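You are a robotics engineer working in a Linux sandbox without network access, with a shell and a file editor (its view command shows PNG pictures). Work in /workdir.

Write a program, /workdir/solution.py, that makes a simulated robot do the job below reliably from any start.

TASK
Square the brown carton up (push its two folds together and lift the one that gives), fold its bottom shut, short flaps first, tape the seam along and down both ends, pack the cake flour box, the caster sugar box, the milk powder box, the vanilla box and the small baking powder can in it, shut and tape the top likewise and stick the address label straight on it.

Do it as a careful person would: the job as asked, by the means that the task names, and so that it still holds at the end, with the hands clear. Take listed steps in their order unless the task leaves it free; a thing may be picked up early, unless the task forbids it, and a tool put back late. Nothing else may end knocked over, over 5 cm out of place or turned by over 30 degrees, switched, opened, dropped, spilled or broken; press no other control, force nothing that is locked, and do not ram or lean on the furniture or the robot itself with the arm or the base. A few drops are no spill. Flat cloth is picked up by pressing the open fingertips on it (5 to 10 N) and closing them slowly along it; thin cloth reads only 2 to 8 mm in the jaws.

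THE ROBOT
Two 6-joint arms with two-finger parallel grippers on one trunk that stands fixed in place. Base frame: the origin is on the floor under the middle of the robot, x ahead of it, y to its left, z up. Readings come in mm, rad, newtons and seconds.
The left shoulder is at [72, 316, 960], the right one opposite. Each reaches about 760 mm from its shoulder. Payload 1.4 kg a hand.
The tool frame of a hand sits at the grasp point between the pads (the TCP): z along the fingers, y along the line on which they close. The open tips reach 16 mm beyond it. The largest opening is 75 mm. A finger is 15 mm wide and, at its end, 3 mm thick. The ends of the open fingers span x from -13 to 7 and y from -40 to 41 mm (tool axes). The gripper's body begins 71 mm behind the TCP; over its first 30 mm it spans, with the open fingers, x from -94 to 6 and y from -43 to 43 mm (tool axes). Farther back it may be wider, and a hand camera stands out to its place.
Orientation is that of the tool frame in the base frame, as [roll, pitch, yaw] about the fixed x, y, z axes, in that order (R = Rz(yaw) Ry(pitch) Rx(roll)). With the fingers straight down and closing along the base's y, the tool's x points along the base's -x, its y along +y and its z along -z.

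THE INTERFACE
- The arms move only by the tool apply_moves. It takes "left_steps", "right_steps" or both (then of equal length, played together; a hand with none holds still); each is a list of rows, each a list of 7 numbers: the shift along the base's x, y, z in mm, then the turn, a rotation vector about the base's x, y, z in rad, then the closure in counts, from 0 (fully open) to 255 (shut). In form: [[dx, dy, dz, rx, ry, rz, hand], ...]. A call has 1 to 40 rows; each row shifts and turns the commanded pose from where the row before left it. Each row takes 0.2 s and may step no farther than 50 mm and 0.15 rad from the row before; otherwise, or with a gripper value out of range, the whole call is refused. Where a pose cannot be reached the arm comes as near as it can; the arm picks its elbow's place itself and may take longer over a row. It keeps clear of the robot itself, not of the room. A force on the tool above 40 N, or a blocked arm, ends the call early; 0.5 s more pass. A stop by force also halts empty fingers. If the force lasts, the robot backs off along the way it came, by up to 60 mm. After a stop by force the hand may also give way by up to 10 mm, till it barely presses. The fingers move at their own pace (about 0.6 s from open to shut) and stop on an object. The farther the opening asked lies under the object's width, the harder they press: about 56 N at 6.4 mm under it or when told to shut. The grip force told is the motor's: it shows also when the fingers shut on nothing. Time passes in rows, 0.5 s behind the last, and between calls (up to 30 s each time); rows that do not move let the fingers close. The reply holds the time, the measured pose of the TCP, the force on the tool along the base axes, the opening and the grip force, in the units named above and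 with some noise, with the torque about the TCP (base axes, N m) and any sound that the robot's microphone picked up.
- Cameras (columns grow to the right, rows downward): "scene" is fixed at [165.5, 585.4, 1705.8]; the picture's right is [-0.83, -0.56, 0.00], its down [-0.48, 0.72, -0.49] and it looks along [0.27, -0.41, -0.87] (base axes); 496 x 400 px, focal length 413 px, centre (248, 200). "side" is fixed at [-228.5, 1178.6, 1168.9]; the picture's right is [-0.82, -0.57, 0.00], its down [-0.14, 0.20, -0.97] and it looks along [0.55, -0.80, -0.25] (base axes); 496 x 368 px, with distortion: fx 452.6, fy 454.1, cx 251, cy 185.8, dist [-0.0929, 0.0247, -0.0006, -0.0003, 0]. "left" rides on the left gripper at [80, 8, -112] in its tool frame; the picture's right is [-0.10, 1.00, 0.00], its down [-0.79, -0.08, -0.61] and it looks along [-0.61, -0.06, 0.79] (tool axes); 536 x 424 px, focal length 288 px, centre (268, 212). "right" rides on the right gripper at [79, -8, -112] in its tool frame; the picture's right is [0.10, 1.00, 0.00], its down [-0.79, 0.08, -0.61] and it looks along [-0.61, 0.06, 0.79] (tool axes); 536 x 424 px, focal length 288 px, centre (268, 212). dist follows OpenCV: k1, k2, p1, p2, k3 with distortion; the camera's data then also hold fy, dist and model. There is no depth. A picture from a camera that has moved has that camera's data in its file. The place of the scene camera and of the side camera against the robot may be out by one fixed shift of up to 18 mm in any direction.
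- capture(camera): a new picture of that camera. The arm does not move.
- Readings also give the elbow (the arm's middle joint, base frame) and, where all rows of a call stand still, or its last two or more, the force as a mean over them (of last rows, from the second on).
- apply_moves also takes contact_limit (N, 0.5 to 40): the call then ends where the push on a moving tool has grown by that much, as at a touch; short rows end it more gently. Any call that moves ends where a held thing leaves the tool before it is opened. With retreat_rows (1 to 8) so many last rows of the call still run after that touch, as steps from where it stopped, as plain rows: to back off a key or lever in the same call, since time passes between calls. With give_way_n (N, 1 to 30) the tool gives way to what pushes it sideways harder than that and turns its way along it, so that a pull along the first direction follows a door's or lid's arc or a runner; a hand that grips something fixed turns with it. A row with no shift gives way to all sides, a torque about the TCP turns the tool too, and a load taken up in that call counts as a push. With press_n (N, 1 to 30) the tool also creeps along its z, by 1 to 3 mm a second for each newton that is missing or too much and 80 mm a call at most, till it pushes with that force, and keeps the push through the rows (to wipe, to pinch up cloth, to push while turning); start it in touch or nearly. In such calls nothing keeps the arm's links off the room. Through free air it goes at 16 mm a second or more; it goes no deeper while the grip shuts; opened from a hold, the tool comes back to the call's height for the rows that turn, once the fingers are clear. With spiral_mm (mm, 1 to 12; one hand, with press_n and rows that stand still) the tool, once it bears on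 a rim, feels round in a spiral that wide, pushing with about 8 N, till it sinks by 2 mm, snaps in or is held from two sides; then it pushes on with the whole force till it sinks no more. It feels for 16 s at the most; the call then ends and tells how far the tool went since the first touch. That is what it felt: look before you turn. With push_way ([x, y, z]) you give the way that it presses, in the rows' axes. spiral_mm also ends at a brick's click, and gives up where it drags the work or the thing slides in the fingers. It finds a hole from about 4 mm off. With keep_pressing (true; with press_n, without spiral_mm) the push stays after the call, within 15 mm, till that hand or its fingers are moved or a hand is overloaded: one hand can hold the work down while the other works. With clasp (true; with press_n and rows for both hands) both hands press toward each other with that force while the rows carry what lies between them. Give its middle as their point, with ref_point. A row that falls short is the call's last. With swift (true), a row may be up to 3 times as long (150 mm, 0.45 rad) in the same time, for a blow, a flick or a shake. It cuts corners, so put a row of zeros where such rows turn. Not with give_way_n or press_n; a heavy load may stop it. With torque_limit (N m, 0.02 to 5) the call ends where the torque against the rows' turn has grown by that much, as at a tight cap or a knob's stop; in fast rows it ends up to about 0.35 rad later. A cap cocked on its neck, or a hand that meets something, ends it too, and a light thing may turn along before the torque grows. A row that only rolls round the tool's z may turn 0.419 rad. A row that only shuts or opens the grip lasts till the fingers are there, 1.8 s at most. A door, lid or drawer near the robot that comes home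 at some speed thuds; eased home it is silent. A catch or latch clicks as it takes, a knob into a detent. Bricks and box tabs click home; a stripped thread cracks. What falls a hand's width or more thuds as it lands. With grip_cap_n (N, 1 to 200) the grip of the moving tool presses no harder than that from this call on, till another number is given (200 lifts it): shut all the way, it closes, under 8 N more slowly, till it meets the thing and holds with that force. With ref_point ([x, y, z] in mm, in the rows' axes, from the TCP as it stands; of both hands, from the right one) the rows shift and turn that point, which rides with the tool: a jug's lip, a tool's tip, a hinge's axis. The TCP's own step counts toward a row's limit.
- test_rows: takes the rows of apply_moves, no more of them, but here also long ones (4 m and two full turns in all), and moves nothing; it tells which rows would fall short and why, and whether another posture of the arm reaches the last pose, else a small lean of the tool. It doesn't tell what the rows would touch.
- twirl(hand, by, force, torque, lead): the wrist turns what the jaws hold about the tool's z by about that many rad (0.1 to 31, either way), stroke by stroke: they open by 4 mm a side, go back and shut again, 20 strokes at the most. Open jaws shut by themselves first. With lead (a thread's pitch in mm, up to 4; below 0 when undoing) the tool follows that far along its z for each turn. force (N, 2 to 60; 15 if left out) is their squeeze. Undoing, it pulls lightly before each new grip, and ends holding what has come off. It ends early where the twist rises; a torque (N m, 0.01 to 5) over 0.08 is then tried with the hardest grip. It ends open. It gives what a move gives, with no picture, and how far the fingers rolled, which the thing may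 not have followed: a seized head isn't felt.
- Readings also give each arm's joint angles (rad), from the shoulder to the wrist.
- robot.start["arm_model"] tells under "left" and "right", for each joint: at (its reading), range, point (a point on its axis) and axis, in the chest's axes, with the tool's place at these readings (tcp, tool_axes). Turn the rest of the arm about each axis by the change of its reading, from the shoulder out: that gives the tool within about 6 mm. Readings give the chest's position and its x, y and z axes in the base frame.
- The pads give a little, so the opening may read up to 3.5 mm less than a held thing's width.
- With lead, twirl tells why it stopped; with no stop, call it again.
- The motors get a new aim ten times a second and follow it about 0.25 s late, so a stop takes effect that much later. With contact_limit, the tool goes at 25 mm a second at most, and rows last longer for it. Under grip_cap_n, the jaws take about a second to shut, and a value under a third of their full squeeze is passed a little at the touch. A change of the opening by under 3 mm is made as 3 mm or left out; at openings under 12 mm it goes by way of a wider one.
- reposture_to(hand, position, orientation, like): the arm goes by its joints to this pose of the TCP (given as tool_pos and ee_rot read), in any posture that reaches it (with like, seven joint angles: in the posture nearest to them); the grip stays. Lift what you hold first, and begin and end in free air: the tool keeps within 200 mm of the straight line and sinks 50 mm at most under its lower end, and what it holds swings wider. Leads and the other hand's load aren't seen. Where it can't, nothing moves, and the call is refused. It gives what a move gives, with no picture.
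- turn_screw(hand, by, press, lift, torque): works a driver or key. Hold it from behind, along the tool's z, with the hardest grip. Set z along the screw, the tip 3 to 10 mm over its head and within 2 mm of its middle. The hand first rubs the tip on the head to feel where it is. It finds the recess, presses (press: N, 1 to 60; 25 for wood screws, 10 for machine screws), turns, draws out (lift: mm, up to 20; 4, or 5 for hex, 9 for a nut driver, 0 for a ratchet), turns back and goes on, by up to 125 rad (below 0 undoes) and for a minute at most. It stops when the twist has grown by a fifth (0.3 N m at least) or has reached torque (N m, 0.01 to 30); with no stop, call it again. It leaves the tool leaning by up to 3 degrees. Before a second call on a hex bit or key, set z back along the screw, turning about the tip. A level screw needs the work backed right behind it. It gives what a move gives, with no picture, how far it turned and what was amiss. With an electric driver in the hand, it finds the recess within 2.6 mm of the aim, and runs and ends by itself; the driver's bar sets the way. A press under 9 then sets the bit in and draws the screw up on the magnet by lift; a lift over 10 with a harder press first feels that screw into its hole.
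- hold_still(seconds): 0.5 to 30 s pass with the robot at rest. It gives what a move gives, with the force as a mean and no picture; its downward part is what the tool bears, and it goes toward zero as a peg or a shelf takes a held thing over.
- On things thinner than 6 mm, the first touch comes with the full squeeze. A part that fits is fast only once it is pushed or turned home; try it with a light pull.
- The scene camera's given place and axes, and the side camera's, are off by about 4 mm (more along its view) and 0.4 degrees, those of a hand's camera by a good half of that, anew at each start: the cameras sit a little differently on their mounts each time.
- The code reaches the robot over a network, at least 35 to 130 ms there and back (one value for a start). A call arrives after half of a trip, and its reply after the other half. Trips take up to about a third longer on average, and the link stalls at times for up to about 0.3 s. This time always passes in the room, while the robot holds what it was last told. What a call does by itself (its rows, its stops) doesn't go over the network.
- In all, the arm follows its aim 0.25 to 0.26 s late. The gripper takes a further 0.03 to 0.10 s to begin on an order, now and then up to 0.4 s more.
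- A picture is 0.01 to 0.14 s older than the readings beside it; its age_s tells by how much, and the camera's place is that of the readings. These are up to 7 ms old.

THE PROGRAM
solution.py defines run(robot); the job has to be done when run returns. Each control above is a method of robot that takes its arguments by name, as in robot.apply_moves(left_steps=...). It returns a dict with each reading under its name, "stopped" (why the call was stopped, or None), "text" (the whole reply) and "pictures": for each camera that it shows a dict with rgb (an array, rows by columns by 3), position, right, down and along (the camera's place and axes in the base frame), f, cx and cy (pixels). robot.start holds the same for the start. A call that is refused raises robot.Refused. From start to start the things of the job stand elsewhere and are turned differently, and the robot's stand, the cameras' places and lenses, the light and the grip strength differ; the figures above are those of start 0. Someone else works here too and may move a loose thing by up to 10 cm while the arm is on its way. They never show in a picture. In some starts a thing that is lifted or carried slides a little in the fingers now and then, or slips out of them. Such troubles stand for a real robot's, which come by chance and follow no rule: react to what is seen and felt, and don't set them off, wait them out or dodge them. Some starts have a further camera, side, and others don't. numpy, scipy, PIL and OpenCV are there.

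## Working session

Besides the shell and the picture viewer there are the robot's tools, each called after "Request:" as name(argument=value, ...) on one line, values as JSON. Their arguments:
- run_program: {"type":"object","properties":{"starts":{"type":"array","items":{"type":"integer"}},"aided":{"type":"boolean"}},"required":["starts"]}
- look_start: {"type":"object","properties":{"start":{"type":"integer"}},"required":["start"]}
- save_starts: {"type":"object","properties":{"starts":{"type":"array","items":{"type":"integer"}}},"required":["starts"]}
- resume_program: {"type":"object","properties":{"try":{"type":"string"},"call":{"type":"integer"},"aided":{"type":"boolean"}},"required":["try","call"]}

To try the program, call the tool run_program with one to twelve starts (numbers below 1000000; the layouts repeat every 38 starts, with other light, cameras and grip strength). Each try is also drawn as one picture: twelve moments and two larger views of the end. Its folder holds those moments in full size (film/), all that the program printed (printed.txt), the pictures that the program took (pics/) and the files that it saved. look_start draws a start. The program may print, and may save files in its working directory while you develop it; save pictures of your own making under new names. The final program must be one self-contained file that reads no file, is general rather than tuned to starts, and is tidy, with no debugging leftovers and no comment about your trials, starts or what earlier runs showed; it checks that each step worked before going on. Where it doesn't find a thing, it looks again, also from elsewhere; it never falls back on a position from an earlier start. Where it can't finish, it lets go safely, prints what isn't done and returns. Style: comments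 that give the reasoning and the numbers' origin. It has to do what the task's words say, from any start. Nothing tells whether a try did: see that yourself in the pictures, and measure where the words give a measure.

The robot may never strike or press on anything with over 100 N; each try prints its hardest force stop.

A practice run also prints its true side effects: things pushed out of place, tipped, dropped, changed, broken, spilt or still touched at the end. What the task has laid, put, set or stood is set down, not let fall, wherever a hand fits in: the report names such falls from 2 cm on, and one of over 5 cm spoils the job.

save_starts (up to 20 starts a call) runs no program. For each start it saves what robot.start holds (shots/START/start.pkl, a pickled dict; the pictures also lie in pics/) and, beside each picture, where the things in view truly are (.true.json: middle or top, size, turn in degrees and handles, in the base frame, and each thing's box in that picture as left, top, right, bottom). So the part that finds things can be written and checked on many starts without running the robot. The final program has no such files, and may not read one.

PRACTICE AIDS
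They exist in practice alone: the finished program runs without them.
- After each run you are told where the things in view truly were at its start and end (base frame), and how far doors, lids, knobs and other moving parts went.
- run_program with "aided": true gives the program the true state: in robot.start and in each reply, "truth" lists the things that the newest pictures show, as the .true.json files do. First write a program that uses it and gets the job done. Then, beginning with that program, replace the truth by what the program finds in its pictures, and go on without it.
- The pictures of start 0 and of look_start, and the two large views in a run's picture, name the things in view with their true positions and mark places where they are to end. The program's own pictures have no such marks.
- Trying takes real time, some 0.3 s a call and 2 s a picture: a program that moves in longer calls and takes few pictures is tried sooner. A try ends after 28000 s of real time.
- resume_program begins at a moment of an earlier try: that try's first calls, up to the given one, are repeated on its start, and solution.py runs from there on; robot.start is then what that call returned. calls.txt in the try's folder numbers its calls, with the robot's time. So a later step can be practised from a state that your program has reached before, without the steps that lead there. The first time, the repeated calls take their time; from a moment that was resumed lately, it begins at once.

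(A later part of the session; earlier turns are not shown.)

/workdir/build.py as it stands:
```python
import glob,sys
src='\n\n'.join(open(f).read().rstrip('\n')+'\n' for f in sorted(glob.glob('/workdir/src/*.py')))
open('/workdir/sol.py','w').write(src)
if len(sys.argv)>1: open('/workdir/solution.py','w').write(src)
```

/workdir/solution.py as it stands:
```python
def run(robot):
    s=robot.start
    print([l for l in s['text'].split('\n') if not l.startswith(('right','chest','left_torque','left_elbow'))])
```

```bash
cd /workdir && python3 build.py x && cmp solution.py old/solution_118.py && echo same && cat src/l_pack.py
```

```text
same
# ----------------------------------------------------------------------------------------------
# Packing. The hand is 200 mm long with its camera, so the flaps are first bent out of its way.
# ----------------------------------------------------------------------------------------------
def spreading(carton, hand, tilt, angle, gap=0.0, height=0.0, force=0.0):
    """The left fingertip inside the far flap, the right one inside the near flap."""
    wall = FAR if hand == LEFT else NEAR
    (crease, way, _), inward = carton.flap(wall, angle), -carton.wall(wall)[1]
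    R = rot(cross(Z, inward), -10) @ from_the_end(hand, carton.along, tilt)
    return *touching(crease + 52 * way + gap * inward + height * Z, inward, R), -force * inward


def spreading_work(hand):
    places = (0, 15, 45), (-22, 0, 0)
    return Work(lambda carton, tilt: [{hand: spreading(carton, hand, tilt, *place)} for place in places], (33, 40))


def splaying(carton, tilts, angle, gap=0.0, height=0.0, force=0.0):
    """Each fingertip inside its short flap."""
    return {hand: (*shifted(short_flap_splay(carton, hand, angle, tilt, gap), height * Z), force * carton.flap(hand, angle)[2])
            for hand, tilt in zip(SIDE, tilts)}


SPREAD = {hand: spreading_work(hand) for hand in SIDE}
SPLAY = Work(lambda carton, *tilts: [splaying(carton, tilts, 0, 20, 45), splaying(carton, tilts, -52)], (12, 24), (26, 38, 14))
OPENING = [*SPREAD.values(), SPLAY]


def spread_long_flaps(job):
    """Leaning in ever so little, they would jam the short flaps."""
    arrange(job, SPREAD.values(), [SPLAY, *packing(job, SLOTS)])
    carton, tilts = job.carton, {hand: job.choose(SPREAD[hand])[0] for hand in SIDE}

    def stage(angle, *more):
        return {hand: spreading(carton, hand, tilts[hand], angle, *more) for hand in SIDE}

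    for arm in job.arm.values():
        arm.grip, arm.touch = SHUT, TIP
    job.approach({hand: pose[:2] for hand, pose in stage(None, 15, 45).items()})
    job.lead_both(stage(None, 15), stage(None, 6), stage(-22, 0, 0, 6), speed=60, wait=2)
    job.pause(CREEP / 2)
    job.lead_both(stage(None, 4), stage(None, 8, 45), speed=70)
    job.locate(CARTON, carton.folded(near=-8, far=-8))
    require(max(job.carton.flaps[UP, NEAR], job.carton.flaps[UP, FAR]) < 1, "a long flap still leans in")


def splay_short_flaps(job):
    """To their stop at 45 degrees, from where they come back to 35. That takes some 6 N."""
    arrange(job, [SPLAY], packing(job, SLOTS))
    carton = job.carton
    stage, first = partial(splaying, carton, job.choose(SPLAY)), min(carton.flaps[UP, hand] for hand in SIDE)
    job.approach({hand: pose[:2] for hand, pose in stage(None, 20, 45).items()})
    pushes = [stage(first + share * (-52 - first), force=7 * share) for share in np.linspace(0.2, 1, 5)]
    job.lead_both(stage(None, 16), stage(None), *pushes, speed=70, wait=2)
    job.pause(CREEP / 2)
    job.lead_both(stage(-40, force=2), stage(-25), stage(-25, 25, 30), speed=90)
    job.locate(CARTON, carton.folded(left=-34, right=-34))
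    require(max(job.carton.flaps[UP, hand] for hand in SIDE) < -14, "a short flap is still in the way")


# Where the goods go, in this order: along the seam, away from the robot, and over the carton's floor.
# The boxes lie lengthwise in two rows with room for a finger between them; the can stands on the flour.
# The long boxes go to the left end, for there the hand's camera must stay back from the flap.
SLOTS = {FLOUR: (46, 36, 0), SUGAR: (46, -37, 0), MILK: (-47, -40, 0), VANILLA: (-59, 40, 0), CAN: (20, 38, 40)}
GOODS_GRIP = 16     # N: twenty times the heaviest box's weight, and gentle on card


def size_of(name):
    return GOODS[name].bulk[0].size


def slot(carton, name, lean=0.0):
    """A good in its place; leant, its top tips toward the carton's middle and it stands on its inner edge."""
    (along, away, height), size = SLOTS[name], size_of(name)
    middle = carton.p + along * carton.along + away * carton.away + (height + size[2] / 2 + CARD - HIGH / 2) * Z
    edge, tip = np.sign(away) * size[1] / 2 * carton.away + size[2] / 2 * Z, rot(carton.along, -np.sign(away) * lean)
    return GOODS[name].at(middle - edge + tip @ edge, tip @ np.column_stack([carton.along, -carton.away, Z]))


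def goods_grasp(good, pitch, offset, depth=17.0):
    """Across the good's width, the tips so deep; pitched, so that the hand's body rises clear of the right flap."""
    return good.p + good.R @ vec(offset, 0, good.bulk[0].size[2] / 2 + 16 - depth), good.R @ rot(Y, pitch) @ frame(-Z, x=X)


def lowering(carton, name, lean, grasp, heights):
    """The hand so high over a good's place. At the top, the wrist's range asks for a pitch of 25 degrees."""
    good, heights = slot(carton, name, lean), np.minimum(heights, 185 - SLOTS[name][2])
    (p, R), more = goods_grasp(good, *grasp), max(25 - grasp[0], 0)
    return [(p + height * good.R[:, 2], rot(good.R[:, 1], more * max(height - 25, 0) / 160) @ R) for height in heights]


# The grasps, as pitch and offset, with which the hand's camera clears the left flap and its fingers the right one.
GRASPS = {FLOUR: ((0, -11), (5, -22), (10, -30)), SUGAR: ((0, -11), (5, -20), (10, -28)),
          MILK: ((25, 0), (20, 14), (15, 22), (30, -8)), VANILLA: ((25, 11), (30, 4), (20, 22)), CAN: ((10, 0), (0, 0), (15, 0))}


def picking(good, pitch, offset, turn, cant, righted):
    """Poses at a good, and before and over it.

    Canted sideways, the hand reaches farther; righted from its pitch, it clears the robot. The good tips into line later.
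    """
    good = good.changed(vec(0, 0, 0, 0, 0, turn))
    pose, tip = goods_grasp(good, pitch - righted, offset), rot(good.R[:, 0], cant)
    grasp = with_point(pose[0] + pose[1] @ TIP, tip @ pose[1])
    return grasp, shifted(grasp, 32 * tip[:, 2]), shifted(grasp, 42 * tip[:, 2] + 15 * Z)


def best_picking(job, name, grasp, beside):
    """The room that is left at best, and for that the spare opening of the jaws and how the hand is turned."""
    def room(spare, *turns):
        stages = [{LEFT: pose, **beside} for pose in picking(job.things[name], *grasp, *turns)]
        return min(EASY, job.ease(stages, (name, "tray", "table"), size_of(name)[1] + spare))

    choices = product((22, 14), range(0, 360, 20 if name == CAN else 180), (0, -7, 7, -14, 14, -20, 20), {0, grasp[0]})
    return max(((room(*choice), *choice) for choice in choices), key=lambda c: c[0] + (c[1] - abs(c[3])) / 4 - c[4] / 3)


def packing(job, names):
    """Lowering these goods into the carton, and fetching them from beside its splayed flaps."""
    def works(name):
        poses = picking(job.things[name], *GRASPS[name][0], *best_picking(job, name, GRASPS[name][0], {})[2:])
        return (Work(lambda carton, grasp: [{LEFT: pose} for pose in lowering(carton, name, 12, grasp, (0, 80, 185))],
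                     GRASPS[name]),
                Work(lambda carton: [{LEFT: pose, CARTON: carton.folded(left=-38, near=-10, far=-10)} for pose in poses],
                     touches=(*GOODS, "tray", "table", "robot"), slack=np.inf))

    return [work for name in names for work in works(name)]


def way_in(job, name):
    """The lean, the grasp's pitch and offset, and the picking that keep the hand farthest from all else."""
    # Flaps and walls are thickened outward, so that a finger that pokes through one shows as deep in it.
    panels = job.carton.boxes()
    boxes = [Box(panel.p + 38 * panel.R[:, 1], panel.R, panel.size + 76 * Y) for panel in panels[:4] + panels[8:]]
    boxes += [box for packed in job.packed for box in slot(job.carton, packed).boxes()]
    pickings = {grasp: best_picking(job, name, grasp, {CARTON: job.carton}) for grasp in GRASPS[name]}

    def score(lean, grasp):
        poses = lowering(job.carton, name, lean, grasp, (0, 25, 50, 80, 110, 185))
        gap = min(gaps(arm_balls(LEFT, joints_for(LEFT, *pose)[0], size_of(name)[1] + 6), boxes).min() for pose in poses[:-1])
        reach = min(job.arm[LEFT].room(pose) for pose in poses)
        room, *_, righted = pickings[grasp]
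        return min(gap, 8) + 2 * min(room, ENOUGH) + 300 * min(reach, 0.05) - 0.05 * lean - 0.1 * (abs(grasp[1]) + righted)

    lean, grasp = max(product((8, 11, 14), pickings), key=lambda choice: score(*choice))
    return lean, *grasp, *pickings[grasp][1:]


def has_good(job, name):
    """The pads give by up to 3.5 mm; canted jaws span a box on the slant, which is up to 8 mm more."""
    return -5 < job.arm[LEFT].width - size_of(name)[1] < 9


def let_go_of(job, name):
    arm, wider = job.arm[LEFT], jaws(max(size_of(name)[1] + 9, job.arm[LEFT].width + 6))
    arm.held, arm.load = None, (0.0, 0 * Z)
    job.grip({LEFT: wider}, wait=3)
    job.grip({LEFT: wider}, wait=1, grip_cap_n=200)


def stow(job, name, lean, grasp):
    job.bring(LEFT, lambda carton: lowering(carton, name, lean, grasp, [185])[0])
    require(has_good(job, name), "it slipped out of the fingers")
    # A hand that stops short has set the good on its neighbour: there is room toward the right end.
    for along in (0, -9):
        low, down = (shifted(pose, along * job.carton.along) for pose in lowering(job.carton, name, lean, grasp, (42, -1)))
        job.lead(LEFT, low, speed=90, wait=1)
        job.settle(LEFT, tries=1)
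        job.lead(LEFT, down, speed=40, wait=1)
        if job.arm[LEFT].pose()[0][2] < down[0][2] + 13:
            break


def note_packed(job, name):
    job.packed.append(name)
    job.forget(name)


def look_inside(job, name):
    """Look down into the carton, along its seam: for the good in its place, then anywhere.

    The walls hide much of it, so a low merit will do; an empty place gives up to 0.22, and the whole floor 0.32.
    """
    carton, views = job.carton, []
    swing = azimuth(carton.along) - job.bearing(LEFT, carton.p)
    for more, far, turns, least in ((0, 24, range(-12, 13, 4), 0.27), (-15, 150, range(0, 180, 10), 0.36)):
        views += job.pictures(carton.p - 20 * Z, [LEFT], swing + more, 340, 65)
        good, sure = found(slot(carton, name), views, bulk_of(job.things, name), grid(far, far, 6), turns)
        if sure >= least and carton.encloses(good.p):
            return note_packed(job, name)


def pack(job, name):
    waiting = [other for other in SLOTS if other not in job.packed]
    arrange(job, packing(job, [name]), packing(job, waiting[1:]))
    arm, size, good = job.arm[LEFT], size_of(name), job.things[name]
    lean, pitch, offset, spare, turn, cant, righted = way_in(job, name)
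    grasp, before, over = picking(good, pitch, offset, turn, cant, righted)
    depth = 17 + size[1] / 2 * sind(abs(cant))
    held = Box(*hold_of(good, goods_grasp(good, pitch - righted, offset, depth)), size)
    arm.grip, arm.touch = jaws(size[1] + spare), 0 * Z
    job.approach({LEFT: over}, name)
    job.lead(LEFT, before, wait=1)
    job.settle(LEFT, tries=2)
    job.lead(LEFT, grasp, speed=60, wait=1)
    try:
        job.grip({LEFT: SHUT}, wait=6, grip_cap_n=GOODS_GRIP)
        require(has_good(job, name), "the fingers missed it")
        # The goods weigh about as much as water does, less two fifths.
        arm.held, arm.load = np.column_stack([held.corners(), np.full(8, 4)]), (size.prod() / 170000, held.p)
        del job.room.things[name]
        job.lead(LEFT, before, over, speed=100)
        stow(job, name, lean, (pitch, offset, depth))
        require(has_good(job, name), "it slipped out of the fingers")
    except Trouble:
        if has_good(job, name):
            job.withdraw()
            job.travel({LEFT: over})
            job.lead(LEFT, before, grasp, speed=60, wait=2)
        elif arm.held is not None:
            good = job.under_hand(LEFT, good, (held.p, held.R))
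        let_go_of(job, name)
        job.note(name, good)
        raise
    let_go_of(job, name)
    job.note(name, slot(job.carton, name))
    job.lead(LEFT, *lowering(job.carton, name, lean, (pitch, offset, depth), [175]), speed=100)
    require(job.locate(CARTON).encloses(job.things[name].p), "it was set down beside the carton")
    note_packed(job, name)


def pack_goods(job):
    def look_for(name):
        good = job.things[name]
        if job.locate(CARTON).encloses(good.p, 40):
            look_inside(job, name)
        if name not in job.packed:
            neighbours = [other for other in ("tray", *SLOTS) if other != name and other not in job.packed]
            if job.carton.encloses(job.locate_with(neighbours, name, good, good.changed(vec(0, 0, 0, 0, 0, 90)), hands=[LEFT]).p):
                note_packed(job, name)

    job.attempt("spread the long flaps", lambda: spread_long_flaps(job))
    job.attempt("splay the short flaps", lambda: splay_short_flaps(job))
    for name in SLOTS:
        job.attempt(f"pack the {name}", lambda: pack(job, name), lambda: look_for(name), lambda: name in job.packed)
```

```bash
cd /workdir && ls runs/118_start306; cat runs/118_start306/printed.txt; sed -n 425,470p runs/118_start306/calls.txt | cut -c1-220
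```

```text
calls.txt
film
film.png
pics
printed.txt
solution.py
While trying to pack the milk powder box: a move fell short.
While trying to pack the milk powder box: the milk powder box is not to be seen.
While trying to pack the milk powder box: the milk powder box is not to be seen.
While trying to pack the milk powder box: the milk powder box is not to be seen.
While trying to pack the milk powder box: the milk powder box is not to be seen.
While trying to pack the milk powder box: the milk powder box is not to be seen.
While trying to pack the milk powder box: the milk powder box is not to be seen.
Stopped: could not pack the milk powder box. Not done: packing, folding the top shut, taping the top, sticking the label on, putting the tape gun back.
425 870.6 s apply_moves
426 870.7 s capture
427 871.7 s apply_moves
428 872.7 s apply_moves
429 873.7 s apply_moves
430 875.1 s apply_moves
431 878.6 s apply_moves
432 880.0 s apply_moves
433 885.9 s apply_moves
434 886.9 s apply_moves
435 887.9 s apply_moves
436 888.0 s capture
437 890.5 s apply_moves
438 891.5 s apply_moves
439 893.5 s apply_moves
440 895.1 s apply_moves
441 896.1 s apply_moves
442 897.1 s apply_moves
443 899.1 s apply_moves
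444 899.9 s reposture_to
445 903.6 s apply_moves
446 908.2 s apply_moves
447 908.3 s capture
448 908.4 s capture
449 913.3 s apply_moves
450 914.1 s apply_moves
451 914.2 s capture
452 918.0 s apply_moves
453 918.8 s apply_moves
454 918.9 s capture
455 924.2 s apply_moves
456 925.1 s apply_moves
457 925.1 s capture
458 927.4 s apply_moves
459 931.0 s apply_moves
460 931.8 s apply_moves
461 931.9 s capture
462 932.0 s capture
463 937.0 s apply_moves
464 937.8 s apply_moves
465 937.9 s capture
466 941.9 s apply_moves
467 942.7 s apply_moves
468 942.8 s capture
469 948.1 s apply_moves
470 948.9 s apply_moves
```

```bash
cd /workdir && cat src/g_job.py
```

```text
# ----------------------------------------------------------------------------------------------
# The job's footing: what is known of the things, where to look from, and where the work is easiest.
# ----------------------------------------------------------------------------------------------
CARTON, TAPE_GUN, ADDRESS, LABEL_FEEDER = "carton", "tape gun", "address label", "label feeder"
PARKED = {hand: (vec(330, 470 * s, 990), pointing(20, 10 * s)) for hand, s in SIDE.items()}
EASY = 10.0      # a margin (see Job.ease) that leaves nothing to wish for
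ENOUGH = 3.0     # and one that will do
HEADINGS = range(95, 131, 5)    # of the seam: the right hand's gun needs its right end turned from the robot
# Changes to a viewpoint that is out of reach: swing round the target, height (degrees), distance, roll.
VIEW_CHANGES = sorted(product((0, 15, -15, 35, -35), (0, 10, -10, 20), (0, -50, 60, -110), (0, 30, -30)),
                      key=lambda c: abs(c[0]) + abs(c[1]) + abs(c[2]) / 5 + abs(c[3]) / 3)


class Work:
    """Key poses of a piece of work, as stages {hand: pose}, for each of its choices; earlier ones are preferred.

    A stage may name the carton as it then stands, for the hands' bodies to clear. touches names what the fingers may touch.
    slack is added to the joints' margin where that is not the point.
    """

    def __init__(self, stages, *choices, touches=(), width=8.0, enough=EASY, slack=0.0):
        self.stages, self.choices = stages, list(product(*choices))
        self.touches, self.width, self.enough, self.slack = touches, width, enough, slack


class Job(Robot):
    def __init__(self, link):
        super().__init__(link)
        self.things = {}
        self.table_edge = None
        self.gun_home = None     # where the tape gun lay when it was first touched
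        self.gun_rest = None     # and where it lies between the strips
        self.packed = []
        self.doubted = {}        # the things that a close look did not bear out during this step
        self.hold = None         # the pose of what the right hand holds, in its tool axes

    carton = property(lambda self: self.things[CARTON])

    def note(self, name, thing):
        self.things[name], self.room.things[name] = thing, thing.boxes()

    def forget(self, name):
        del self.room.things[name]
        return self.things.pop(name)

    def under_hand(self, hand, thing, hold):
        """Where a thing that has just left the hand is to be looked for."""
        p, R = self.arm[hand].pose()
        return thing.at(vec(*(p + R @ hold[0])[:2], thing.p[2]), rot(Z, azimuth(R @ hold[1][:, 0])))

    @staticmethod
    def bearing(hand, target):
        """From this side a hand looks at a target most easily."""
        return azimuth(vec(60, 300 * SIDE[hand], 0) - target) + 14

    def viewpoint(self, hand, target, swing, far, height, others):
        """A free pose that has the target 20 degrees off the fingers, in the middle of the picture's clear part."""
        for more_swing, higher, farther, roll in VIEW_CHANGES:
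            way = rot(Z, self.bearing(hand, target) + swing + more_swing) @ vec(cosd(height + higher), 0, sind(height + higher))
            pose = with_point(target + (far + farther) * way, frame(-way, x=-Z) @ rot(Z, roll) @ rot(Y, 20),
                              vec(80, 8 * SIDE[hand], -112))
            if self.arm[hand].room(pose) > 0.08:
                if self.room.clearance(arm_balls(hand, joints_for(hand, *pose)[0], 0), others) > 35:
                    return pose
        raise Trouble(f"the {hand} camera finds no place to look from")

    def pictures(self, target, hands, swing=0.0, far=400.0, height=45.0):
        goals = {hand: PARKED[hand] for hand in SIDE if self.arm[hand].held is None}
        others = None
        for hand in hands:
            goals[hand] = self.viewpoint(hand, target, swing, far, height, others)
            others = self.arm[hand].balls(joints_for(hand, *goals[hand])[0])
        self.travel(goals)
        # Shut jaws hide the least; they are shut only here, where nothing can get between them.
        self.grip({hand: SHUT for hand in hands}, wait=4 if any(self.arm[hand].width > 3 for hand in hands) else 1)
        return [self.look(hand) for hand in hands]

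    def locate(self, name, *guesses, hands=SIDE, sides=1):
        """Find a thing where it is expected; failing that, in any of the guessed states round there, from more sides."""
        guesses = guesses or (self.things[name],)
        self.note(name, guesses[0])
        hands, others, views = [hand for hand in hands if self.arm[hand].held is None], bulk_of(self.things, name), []
        for side, (swing, far, wide) in enumerate(((0, 400, 130), (-35, 480, 130), (35, 480, 220)), 1):
            views += self.pictures(guesses[0].p + 20 * Z, hands, swing, far)
            if side < sides:
                continue
            fits = [found(guesses[0], views, others, grid(36, 36, 6), range(-12, 13, 3))]
            # A thing that has been moved farther may still seem to fit nearby, by some of its edges.
            if fits[0][1] < SURE or side > 1 or self.doubted:
                fits += [found(guess, views, others, grid(wide, wide, 8), range(-48, 49, 4)) for guess in guesses]
            thing, sure = max(fits, key=lambda fit: fit[1])
            if sure >= (SURE if side == 1 else thing.faintest):
                self.note(name, thing)
                return thing
        raise Trouble(f"the {name} is not to be seen")

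    def locate_with(self, neighbours, name, *guesses, hands):
        """A thing that is found elsewhere may have been moved with all that stands by it."""
        before = self.things[name]
        if np.linalg.norm(self.locate(name, *guesses, hands=hands).p - before.p) > 15:
            for other in neighbours:
                with suppress(Trouble):
                    self.locate(other, hands=hands)
        return self.things[name]

    def confirm(self, name, *hands):
        """A last look from close by: someone may have moved the thing while the hands were on their way.

        Such a look shows little, so it is not repeated if one from afar has since found the thing at the same place.
        """
        thing = self.things[name]
        if name not in self.doubted or np.linalg.norm(self.doubted[name].p - thing.p) > 12:
            if not stays(thing, [self.look(hand) for hand in hands], bulk_of(self.things, name)):
                self.doubted[name] = thing
                raise Trouble(f"the {name} is not where it was")

    def approach(self, goals, name=CARTON, still=()):
        """Go to the poses from which a step begins; an idle hand keeps out of the way."""
        self.travel({**PARKED, **goals})
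        hands = [hand for hand in goals if hand not in still]
        self.settle(*hands, tries=2)
        self.confirm(name, *hands)

    def bring(self, hand, goal):
        """Take what a hand holds to goal(carton). If the carton has been moved meanwhile, the other hand looks for it."""
        try:
            self.approach({hand: goal(self.carton)})
        except Trouble:
            if self.doubted.get(CARTON) is not self.carton:
                raise
            self.travel({hand: PARKED[hand]})
            self.approach({hand: goal(self.locate(CARTON))})

    def ease(self, stages, touches=(), width=8.0, floor=-np.inf, slack=0.0):
        """The least margin at these stages: in mm to the things, and in hundredths of a radian to the joints' ends."""
        postures = [{hand: joints_for(hand, *stage[hand][:2], self.arm[hand].offset) for hand in SIDE if hand in stage}
                    for stage in stages]
        least = slack + min(100 * room for posture in postures for _, room in posture.values())
        boxes = self.room.boxes((CARTON, *touches))
        for stage, posture in zip(stages, postures):
            if least <= floor:
                break
            arms = [arm_balls(hand, q, width) for hand, (q, _) in posture.items()]
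            balls = np.vstack(arms)
            least = min(least, gaps(balls, boxes).min())
            if len(arms) == 2:
                least = min(least, apartness(*arms) - 20)    # the robot itself keeps its arms some 20 mm apart
            if CARTON in stage:
                # The balls enclose the bodies generously, and a flap gives way.
                least = min(least, gaps(balls[balls[:, 3] > 0], stage[CARTON].boxes()).min() + 8)
        return least

    def best_choice(self, work, thing, floor=-np.inf):
        best = floor, work.choices[0]
        for choice in work.choices:
            ease = self.ease(work.stages(thing, *choice), work.touches, work.width, best[0], work.slack)
            best = max(best, (ease, choice), key=lambda pair: pair[0])
            if ease >= work.enough:
                break
        return best

    def choose(self, work, thing=None):
        ease, choice = self.best_choice(work, thing or self.carton)
        if ease < -ENOUGH:
            raise Trouble("the hands have no room for the next step")
        return choice

    def suits(self, works, carton):
        return all(self.best_choice(work, carton, 0)[0] >= ENOUGH for work in works)

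    def best_place(self, works, places):
        """Of (carton, cost) pairs, the carton that leaves these works the widest margins; None if none will do."""
        best, chosen = np.exp(ENOUGH / 4), None
        for carton, cost in sorted(places, key=lambda place: place[1]):
            for work in works:
                if cost < best:
                    cost += np.exp(-min(self.best_choice(work, carton, -4 * np.log(best - cost))[0], 2 * EASY) / 4)
            if cost < best - 1e-6:
                best, chosen = cost, carton
        return chosen

    def standing_place(self, works, later, carton, headings=HEADINGS):
        """The best place for these works, and if it can be for the later ones too.

        The erect carton is to stand all on the table, with room to turn: its corners lie 138 mm out.
        """
        places = []
        for x, y in product(range(370, 491, 12), range(-100, 181, 20)):
            gap = self.room.clearance(np.array([[x, y, TABLE + 4, 138]]), but=(CARTON, "table"))
            for heading in headings:
                inside = x - LONG / 2 * abs(cosd(heading)) - WIDE / 2 * sind(heading) - self.table_edge
                way = np.linalg.norm(carton.p[:2] - (x, y)) + 2 * abs(heading - azimuth(carton.along))
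                places.append((carton.put(x, y, heading), np.exp(-gap / 8) + np.exp(-(inside + 15) / 8) + way / 3000))
        place = self.best_place([*later, *works], places) or self.best_place(works, places)
        require(place, "there is no place on the table where the arms can do the next step")
        return place

    def back_off(self, arm):
        """Let go of any flap, and leave by whichever way is the freest."""
        if self.room.clearance(arm.balls()) < 25:
            if arm.held is None:
                self.grip({arm.hand: jaws(arm.width + 20 * (arm.grip == SHUT and arm.width > 1))})
            back = -arm.aim[1][:, 2]
            ways = [shifted(arm.aim, far * unit(way)) for far in (70, 40, 15) for way in (back, back + Z, Z)]
            self.lead(arm.hand, max(ways, key=lambda pose: min(self.room.clearance(arm.balls(joints_for(arm.hand, *pose)[0])),
                                                               1000 * arm.room(pose))), speed=60, wait=1)
        if arm.astray:
            self.restate(arm)

    def withdraw(self):
        """Get both hands free. A move that is cut short on the way is no reason to leave out the others."""
        for move in (self.relax, *(lambda arm=arm: self.back_off(arm) for arm in self.arm.values())):
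            for _ in range(2):
                with suppress(Trouble):
                    move()
                    break

    def attempt(self, what, step, look_again=None, done=lambda: False, tries=6):
        """Do a step, which raises Trouble unless it sees its result; after trouble, back off, look and try again.

        Unless told otherwise, it is the carton that is looked for.
        """
        self.doubted = {}
        for count in range(tries + 1):
            try:
                if count:
                    self.withdraw()
                    (look_again or (lambda: self.locate(CARTON, sides=2)))()
                    if done():
                        return None
                if count < tries:
                    return step()
            except Trouble as trouble:
                print(f"While trying to {what}: {trouble}.")
        raise Trouble(f"could not {what}")


def look_round(job):
    """Calibrate the arms, and find all things on the table."""
    calibration = survey(job)
    seen_by = {hand: [view for view in calibration.views if view.hand == hand] for hand in SIDE}
    middle = [view for view in calibration.views if abs(view.p[1]) < 260]

    def search(name, thing, views, shifts, turns, least=SURE):
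        views, others = list(views), bulk_of(job.things, name)
        for swing in (0, -40, 40, None):
            guess, sure = found(thing, views, others, shifts, turns)
            if sure >= least:
                return job.note(name, guess)
            require(swing is not None, f"the {name} is not to be seen")
            views += job.pictures(guess.p if swing else thing.p, [LEFT if thing.p[1] > 0 else RIGHT], swing, 480)

    def search_by_gun(name, thing, right, far, least=SURE):
        gun = job.things[TAPE_GUN]
        guess = thing.at(vec(*(gun.p - right * gun.R[:, 1])[:2], thing.p[2]), gun.R)
        search(name, guess, seen_by[RIGHT], grid(far, far, 6), range(-12, 13, 3), least)

    rulers = {"leaflet": LEAFLET, CARTON: flat_carton(), "board": BOARD}
    search("leaflet", LEAFLET, middle, grid(160, 180, 8), range(-27, 28, 3))
    search(CARTON, rulers[CARTON], middle, grid(160, 200, 8), range(-36, 37, 3))
    search(TAPE_GUN, GUN, seen_by[RIGHT], grid(170, 170, 8), range(-24, 25, 4))
    # The table's edge can pass for one of the board's, so the board is sought where the gun lies on its left half.
    search_by_gun("board", BOARD, 70, 50, 0.38)
    for name in (FLOUR, SUGAR, MILK, VANILLA):
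        rulers[name] = GOODS[name]
        search(name, GOODS[name], seen_by[LEFT], grid(260, 260, 8), range(0, 180, 10))
    calibration.refine(job.things, {name: thing.p[2] for name, thing in rulers.items()})
    for arm in job.arm.values():
        arm.aim = arm.pose()
    for name, thing in job.things.items():
        job.note(name, thing)
    search(CAN, GOODS[CAN], seen_by[LEFT], grid(260, 260, 4), [0])
    search("tray", TRAY, seen_by[LEFT], grid(170, 170, 8), range(0, 180, 4))
    for name, thing in ((TAPE_GUN, GUN), (ADDRESS, LABEL), (LABEL_FEEDER, FEEDER)):
        search_by_gun(name, thing, 70, 130)

    # The table reaches at least as far as the things on it do, but for a corner that may overhang.
    nearest = min(box.corners()[:, 0].min() for name in (CARTON, "board", "tray") for box in job.things[name].boxes()) + 20
    target = vec(nearest - 50, 0, TABLE)
    views = job.pictures(target, [LEFT], -70, 460) + job.pictures(target, [RIGHT], 42, 460)
    # What shows nearer than 170 mm is the robot's own beam.
    places = np.outer(np.linspace(max(nearest - 150, 170), max(nearest + 10, 170), 41) - TABLE_EDGE.p[0], X)
    edge, sure = found(TABLE_EDGE, views, bulk_of(job.things, None), places, (-2, 0, 2))
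    job.table_edge = edge.p[0] if sure >= SURE else nearest
```

```bash
cd /workdir && cat src/b_robot.py
```

```text
# ----------------------------------------------------------------------------------------------
# Moving the soft arms to true poses.
# ----------------------------------------------------------------------------------------------
# A joint comes to rest this far behind its command, and farther for each N m that it bears; and it
# sags by so much whichever way it came (rad, fitted to some 400 free moves).
FRICTION_LAG, LAG_BY_LOAD = np.radians([[0.39, 0.52, 0.31, 0.74, 0.65, 0.74], [0, 0.07, 0.13, 0.33, 0.6, 0.5]])
JOINT_SAG = np.radians([0, 0.13, 0.2, 0.1, 0, 0])
# Motor torque for each radian of lag (N m), from the lag under known loads.
STIFFNESS = vec(80, 80, 80, 10, 10, 10)
# Give of the gears between a motor and its link (rad for each N m), from bundle-adjusted pictures.
GEAR_GIVE = np.radians([0.04, 0.04, 0.04, 0.35, 0.8, 0.5])
OPEN, SHUT = 0, 255


def jaws(width):
    """The closure in counts for an opening in mm."""
    return int(round(255 * (1 - np.clip(width, 0, 75) / 75)))


class Arm:
    """What is known of one arm: how its true joints differ from the read ones, and its command."""

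    def __init__(self, hand, reading):
        self.hand = hand
        self.offset = np.zeros(6)    # true minus read joint angles, found from pictures
        self.give = GEAR_GIVE.copy()
        self.mount = np.zeros(6)     # error of the camera's stated place (mm) and turn (rad), tool axes
        self.bias = np.zeros(6)      # lag that friction and load don't explain, learnt at the place of work
        self.way = np.zeros(6)       # the direction in which each joint moved last
        self.load = (0.0, np.zeros(3))    # weight (N) in the hand and its centre in tool axes
        self.held = None             # its shape, as balls in tool axes
        self.push = np.zeros(3)      # force (N) that it is to exert
        self.touch = vec(-3, 0, 16)  # the point, in tool axes, with which it does so
        self.grip = jaws(reading[hand + "_grip_width"])
        self.read(reading)
        self.command = self.read_pose
        self.astray = False          # whether the robot has changed the command to one that it does not tell
        self.aim = self.pose()

    def read(self, reading):
        h = self.hand
        self.read_pose = (vec(*reading[h + "_tool_pos"]), Rotation.from_euler("xyz", reading[h + "_ee_rot"]).as_matrix())
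        self.q = joints_for(h, *self.read_pose)[0]
        self.force = vec(*reading.get(h + "_mean force", reading[h + "_contact_force"]))
        self.width = reading[h + "_grip_width"]

    def load_torque(self, q):
        return torques(self.hand, q, -self.load[0] * Z, self.load[1]) - torques(self.hand, q, self.push, self.touch)

    def true_minus_read(self, q):
        return self.offset + self.give * (own_weight(self.hand, q) + self.load_torque(q))

    def pose(self):
        """The true pose of the tool."""
        return pose_at(self.hand, self.q + self.true_minus_read(self.q))

    def point(self, in_tool):
        p, R = self.pose()
        return p + R @ in_tool

    def reading_for(self, pose):
        """The joint readings at which the tool truly has this pose."""
        q = joints_for(self.hand, *pose)[0]
        return q - self.true_minus_read(q)

    def room(self, pose):
        return joints_for(self.hand, *pose[:2], self.offset)[1]

    def balls(self, q=None):
        return arm_balls(self.hand, joints_for(self.hand, *self.aim)[0] if q is None else q, self.width, self.held)

    def command_for(self, q):
        """The pose to command for these joint readings."""
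        load = self.load_torque(q)
        friction = FRICTION_LAG + LAG_BY_LOAD * np.abs(own_weight(self.hand, q) + load)
        q = q + self.bias + self.way * friction - JOINT_SAG - load / STIFFNESS
        return pose_at(self.hand, np.clip(q, *(JOINT_RANGE + [0.01, -0.01]).T))


def row(a, b):
    """The row that leads from one command (point, axes, closure) to the next."""
    return [*map(float, b[0] - a[0]), *map(float, rotvec(b[1] @ a[1].T)), int(round(b[2]))]


def between(a, b, t):
    return a[0] + (b[0] - a[0]) * t, turned(rotvec(b[1] @ a[1].T) * t) @ a[1]


def distance(a, b):
    return max(np.linalg.norm(a[0] - b[0]), 250 * np.linalg.norm(rotvec(a[1] @ b[1].T)))


def spaced(way, count=None):
    """Evenly spaced postures along a way through joint space, some 30 mm apart unless a count is given."""
    gone = np.r_[0, np.cumsum(np.linalg.norm(np.diff(way, axis=0) * JOINT_LEVER, axis=1) + 1e-6)]
    at = np.linspace(0, gone[-1], 1 + (count or int(gone[-1] / 30) + 1))[1:]
    return np.column_stack([np.interp(at, gone, joint) for joint in np.transpose(way)])


class Robot:
    """Both arms, moved along true poses."""

    def __init__(self, link):
        self.link = link
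        self.arm = {hand: Arm(hand, link.start) for hand in SIDE}
        self.reading = link.start
        self.room = Room()
        self.heard = ""

    def call(self, control, **arguments):
        try:
            self.reading = control(**arguments)
        except self.link.Refused as refusal:
            for arm in self.arm.values():
                arm.aim = arm.pose()
            raise Trouble(f"the robot refused a move ({refusal})") from None
        for arm in self.arm.values():
            arm.read(self.reading)
        self.heard += "".join(re.findall("heard:.*", self.reading["text"]))

    def send(self, commands, **options):
        """Play up to 40 commands, each a row, for one hand or both."""
        rows = {hand + "_steps": list(map(row, [self.arm[hand].command, *steps], steps)) for hand, steps in commands.items()}
        self.call(self.link.apply_moves, **rows, **options)
        stopped, short = self.reading["stopped"], re.search(r"out of reach.*?row (\d+)", self.reading["text"])
        for hand, steps in commands.items():
            arm = self.arm[hand]
            if short:
                # The command then ends somewhere within the row that fell short.
                last = int(short[1])
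                arm.command, arm.aim, arm.astray = between(*[arm.command, *steps][last - 1:last + 1], 0.5), arm.pose(), True
            else:
                arm.command = steps[-1][:2]
            arm.grip = steps[-1][2]
        for arm in self.arm.values() if stopped else ():
            # The robot has then set both commands to the poses that it measured.
            arm.command, arm.aim, arm.push, arm.astray = arm.read_pose, arm.pose(), 0 * Z, True
        require(not stopped and not short, stopped or "a move fell short")

    def restate(self, arm):
        """Rows only add to the command; to know it again, give it outright, for the place where the hand is."""
        p, R = arm.command_for(arm.reading_for(arm.aim))
        self.call(self.link.reposture_to, hand=arm.hand, position=p.tolist(),
                  orientation=Rotation.from_matrix(R).as_euler("xyz").tolist(),
                  like=list(self.reading[arm.hand + "_joint angles"]))
        arm.command, arm.astray = (p, R), False

    def follow(self, paths, speed=150.0, wait=0, **options):
        """Lead the hands through their lists of waypoints (of equal length) in straight lines.

        A waypoint is a pose, to which the force that the hand is to exert and then its closure may
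        be added. speed is in mm/s, a radian of turn counting as 250 mm. wait rows stand still at the end.
        """
        points = {hand: [] for hand in paths}
        last = {hand: (*self.arm[hand].aim, self.arm[hand].push, self.arm[hand].grip) for hand in paths}
        for step in zip(*paths.values()):
            far = max(distance(point, last[hand]) for hand, point in zip(paths, step))
            count = max(1, int(np.ceil(far / min(0.2 * speed, 32.0) - 0.1)))
            for hand, point in zip(paths, step):
                a, b = last[hand], (*point, *last[hand][len(point):])
                points[hand] += [(*between(a, b, t), a[2] + (b[2] - a[2]) * t, a[3] + (b[3] - a[3]) * t)
                                 for t in np.arange(1, count + 1) / count]
                last[hand] = b
        for hand in paths:
            for point in points[hand]:
                if self.arm[hand].room(point[:2]) < -0.03:
                    raise Trouble(f"the {hand} arm cannot reach {np.round(point[0])}")
        commands = {}
        for hand in paths:
            arm = self.arm[hand]
            turning_point = arm.reading_for(arm.aim)
            commands[hand] = []
            for p, R, push, grip in points[hand] + points[hand][-1:] * wait:
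                arm.aim, arm.push = (p, R), push
                q = arm.reading_for(arm.aim)
                # The allowance for friction swings over as a joint turns back, within 0.4 degrees.
                arm.way = np.clip(arm.way + (q - turning_point) / 0.0035, -1, 1)
                turning_point = q
                commands[hand].append((*arm.command_for(q), grip))
        self.play(commands, **options)

    def play(self, commands, **options):
        """Send commanded poses (and closures), splitting steps over the limits of 50 mm and 0.15 rad."""
        steps = {hand: [self.arm[hand].command] for hand in commands}
        for ends in zip(*commands.values()):
            starts = [steps[hand][-1] for hand in commands]
            parts = int(max(max(np.linalg.norm(b[0] - a[0]) / 49, np.linalg.norm(rotvec(b[1] @ a[1].T)) / 0.148)
                            for a, b in zip(starts, ends))) + 1
            for hand, a, b in zip(commands, starts, ends):
                steps[hand] += [(*between(a, b, (k + 1) / parts), (*b, self.arm[hand].grip)[2]) for k in range(parts)]
        for first in range(1, max(map(len, steps.values())), 40):
            self.send({hand: steps[hand][first:first + 40] for hand in steps}, **options)

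    def lead(self, hand, *waypoints, **options):
        self.follow({hand: waypoints}, **options)

    def lead_both(self, *stages, **options):
        """Each stage holds a waypoint for either hand."""
        self.follow({hand: [stage[hand] for stage in stages] for hand in SIDE}, **options)

    def shift(self, hand, by, **options):
        self.lead(hand, shifted(self.arm[hand].aim, by), **options)

    def swing(self, goals, **options):
        """Turn all joints evenly to the goals, which keeps them within their ranges."""
        ways = {hand: np.linspace(*(joints_for(hand, *end)[0] for end in (self.arm[hand].aim, goal)), 7)[1:]
                for hand, goal in goals.items()}
        self.follow({hand: [pose_at(hand, q) for q in way] for hand, way in ways.items()}, **options)

    def travel(self, goals, speed=220.0, **options):
        """Take hands to their goals by free ways: together if they stay apart, else one after the other."""
        goals = {hand: goal for hand, goal in goals.items() if distance(goal, self.arm[hand].aim) > 0.5}
        for hand in goals:
            self.arm[hand].bias = np.zeros(6)
        if len(goals) == 2:
            ways = {hand: self.room.route(self.arm[hand], goal, None) for hand, goal in goals.items()}
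            count = max(len(spaced(way)) for way in ways.values())
            ways = {hand: spaced(way, count) for hand, way in ways.items()}
            apart = [apartness(self.arm[LEFT].balls(a), self.arm[RIGHT].balls(b)) for a, b in zip(ways[LEFT], ways[RIGHT])]
            if min(apart) >= min(35, apart[0] - 2, apart[-1] - 2):
                return self.follow({hand: [pose_at(hand, q) for q in way] for hand, way in ways.items()}, speed, **options)
        # The hand whose goal lies farther from the other hand goes first.
        for hand in sorted(goals, key=lambda h: -apartness(self.arm[h].balls(joints_for(h, *goals[h][:2])[0]),
                                                           self.arm[OTHER[h]].balls())):
            way = spaced(self.room.route(self.arm[hand], goals[hand], self.arm[OTHER[hand]].balls()))
            self.follow({hand: [pose_at(hand, q) for q in way]}, speed, **options)

    def settle(self, *hands, within=1.5, tries=3):
        """In free air: nudge the joints that friction has left off their aim."""
        for _ in range(tries):
            commands = {}
            for hand in hands:
                arm = self.arm[hand]
                p, R = arm.pose()
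                if max(np.linalg.norm(p - arm.aim[0]), 120 * np.linalg.norm(rotvec(R @ arm.aim[1].T))) < within:
                    continue
                q = arm.reading_for(arm.aim)
                error = q - arm.q
                off = np.abs(error) > np.radians([0.1, 0.12, 0.12, 0.25, 0.25, 0.4])
                onward = off & (error * arm.way > 0)
                arm.bias = np.clip(arm.bias + np.where(onward, 0.9 * error, 0.4 * error * off), -0.04, 0.04)
                arm.way = np.where(off & ~onward, 0.8 * np.sign(error), arm.way)
                commands[hand] = [arm.command_for(q)] * 2
            if not commands:
                return
            self.play(commands)

    def catch_up(self, hands, axes, within=3.0):
        """Under load the hands trail their aims: aim beyond by what is still missing along these axes."""
        arms = [self.arm[hand] for hand in hands]
        goals = [arm.aim[0] + arm.aim[1] @ arm.touch for arm in arms]
        for _ in range(2):
            missing = np.array([(goal - arm.point(arm.touch)) * axes for goal, arm in zip(goals, arms)])
            if np.linalg.norm(missing, axis=1).max() > within:
                self.follow({arm.hand: [shifted(arm.aim, by)] for arm, by in zip(arms, np.clip(0.8 * missing, -12, 12))},
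                            speed=30, wait=2)

    def relax(self):
        """Both hands at once stop pushing and stay where they are; one alone would let the other lunge."""
        self.lead_both({hand: (*arm.pose(), 0 * Z) for hand, arm in self.arm.items()}, speed=40, wait=1)

    def grip(self, closures, wait=2, **options):
        for hand, closure in closures.items():
            self.arm[hand].grip = closure
        self.play({hand: [self.arm[hand].command] * wait for hand in closures}, **options)

    def pause(self, seconds):
        self.link.hold_still(seconds=seconds)

    def look(self, hand):
        """A picture from a hand's camera, placed by the arm's true pose."""
        arm = self.arm[hand]
        view = View(self.link.capture(camera=hand)["pictures"][hand])
        p, R = arm.read_pose
        view.hand, view.q, view.torque = hand, arm.q, own_weight(hand, arm.q) + arm.load_torque(arm.q)
        view.on_tool = R.T @ (view.p - p), R.T @ view.R
        place(view, arm)
        other = self.arm[OTHER[hand]]
        view.free = clear_of_fingers(view.rgb.shape[:2], arm.width) & clear_of(view, other.balls() + [0, 0, 0, 14])
        if arm.held is not None:
            view.free &= clear_of(view, carried(arm.held, *arm.pose()))
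        return view


def place(view, arm, play=0.0):
    """Set a hand picture's pose from its joint readings; play is an extra turn of each joint."""
    p, R = pose_at(view.hand, view.q + arm.offset + arm.give * view.torque + play)
    view.p = p + R @ (view.on_tool[0] + arm.mount[:3])
    view.R = R @ turned(arm.mount[3:]) @ view.on_tool[1]
    # How far the camera may yet be shifted and turned: by the joints' play, and by 1 mm and 0.1 degrees more.
    by_play = camera_slopes(view)[0] * PLAY_SPREAD
    view.doubt = by_play @ by_play.T + np.diag(np.repeat([1, np.radians(0.1)], 3) ** 2)


def clear_of_fingers(shape, width):
    """Where a hand's picture is not hidden by its own gripper (outlines read off such pictures)."""
    hidden = np.zeros(shape, np.uint8)
    inward = 2.0 * (75 - width) / 2
    for side in (-1, 1):
        outline = [(76 - inward, 156), (58 - inward, 172), (58 - 1.3 * inward, 300), (250 - 2.2 * inward, 300)]
        cv2.fillConvexPoly(hidden, np.int32([(268 + side * u, v) for u, v in outline]), 1)
    return hidden == 0


def clear_of(view, balls):
    hidden = np.zeros(view.free.shape, np.uint8)
    for pixel, depth, radius in zip(view.project(balls[:, :3]), (balls[:, :3] - view.p) @ view.R[:, 2], balls[:, 3]):
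        if depth > radius + 20:
            cv2.circle(hidden, np.int32(pixel).tolist(), int(1.15 * view.f * radius / depth), 1, -1)
    return hidden == 0
```

```bash
cd /workdir && ls -d runs/119* runs/12*; for d in runs/119* runs/12*; do echo == $d; cat $d/printed.txt | cut -c1-1500; done; cat peek2.py; grep -n "MILK" src/e_things.py
```

```text
runs/120_start306
runs/121_start306
== runs/119*
== runs/120_start306
['clock: 893.5', 'left_tool_pos: [396.5, -94.2, 785.2]', 'left_ee_rot: [-2.897, 0.38, 2.319]', 'left_contact_force: [1.2, 1.3, 4.5]', 'left_grip_width: 43.6', 'left_grip_force: 11.5', 'left_joint angles: [0.785, 0.963, 0.0, 1.213, 0.593, 1.312, -0.037]', "left joints allow a turn about the tool's z of: [2.094, -2.094]"]
== runs/121_start306
['clock: 896.1', 'left_tool_pos: [394.2, -91.5, 773.1]', 'left_ee_rot: [-2.895, 0.407, 2.321]', 'left_contact_force: [3.5, -2.1, 4.0]', 'left_grip_width: 54.4', 'left_grip_force: 0.1', 'left_joint angles: [0.784, 0.946, 0.0, 1.304, 0.492, 1.311, -0.035]', "left joints allow a turn about the tool's z of: [2.094, -2.094]"]
def run(robot):
    s=robot.start
    print([l for l in s['text'].split('\n') if not l.startswith(('right','chest','left_torque','left_elbow'))])
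5:FLOUR, SUGAR, MILK, VANILLA, CAN = "cake flour box", "caster sugar box", "milk powder box", "vanilla box", "baking powder can"
18:GOODS = {FLOUR: packet(219, 110, 55, 40), SUGAR: packet(341, 90, 50, 35), MILK: packet(135, 70, 45, 30),ls: cannot access 'runs/119*': No such file or directory
cat: 'runs/119*/printed.txt': No such file or directory
```

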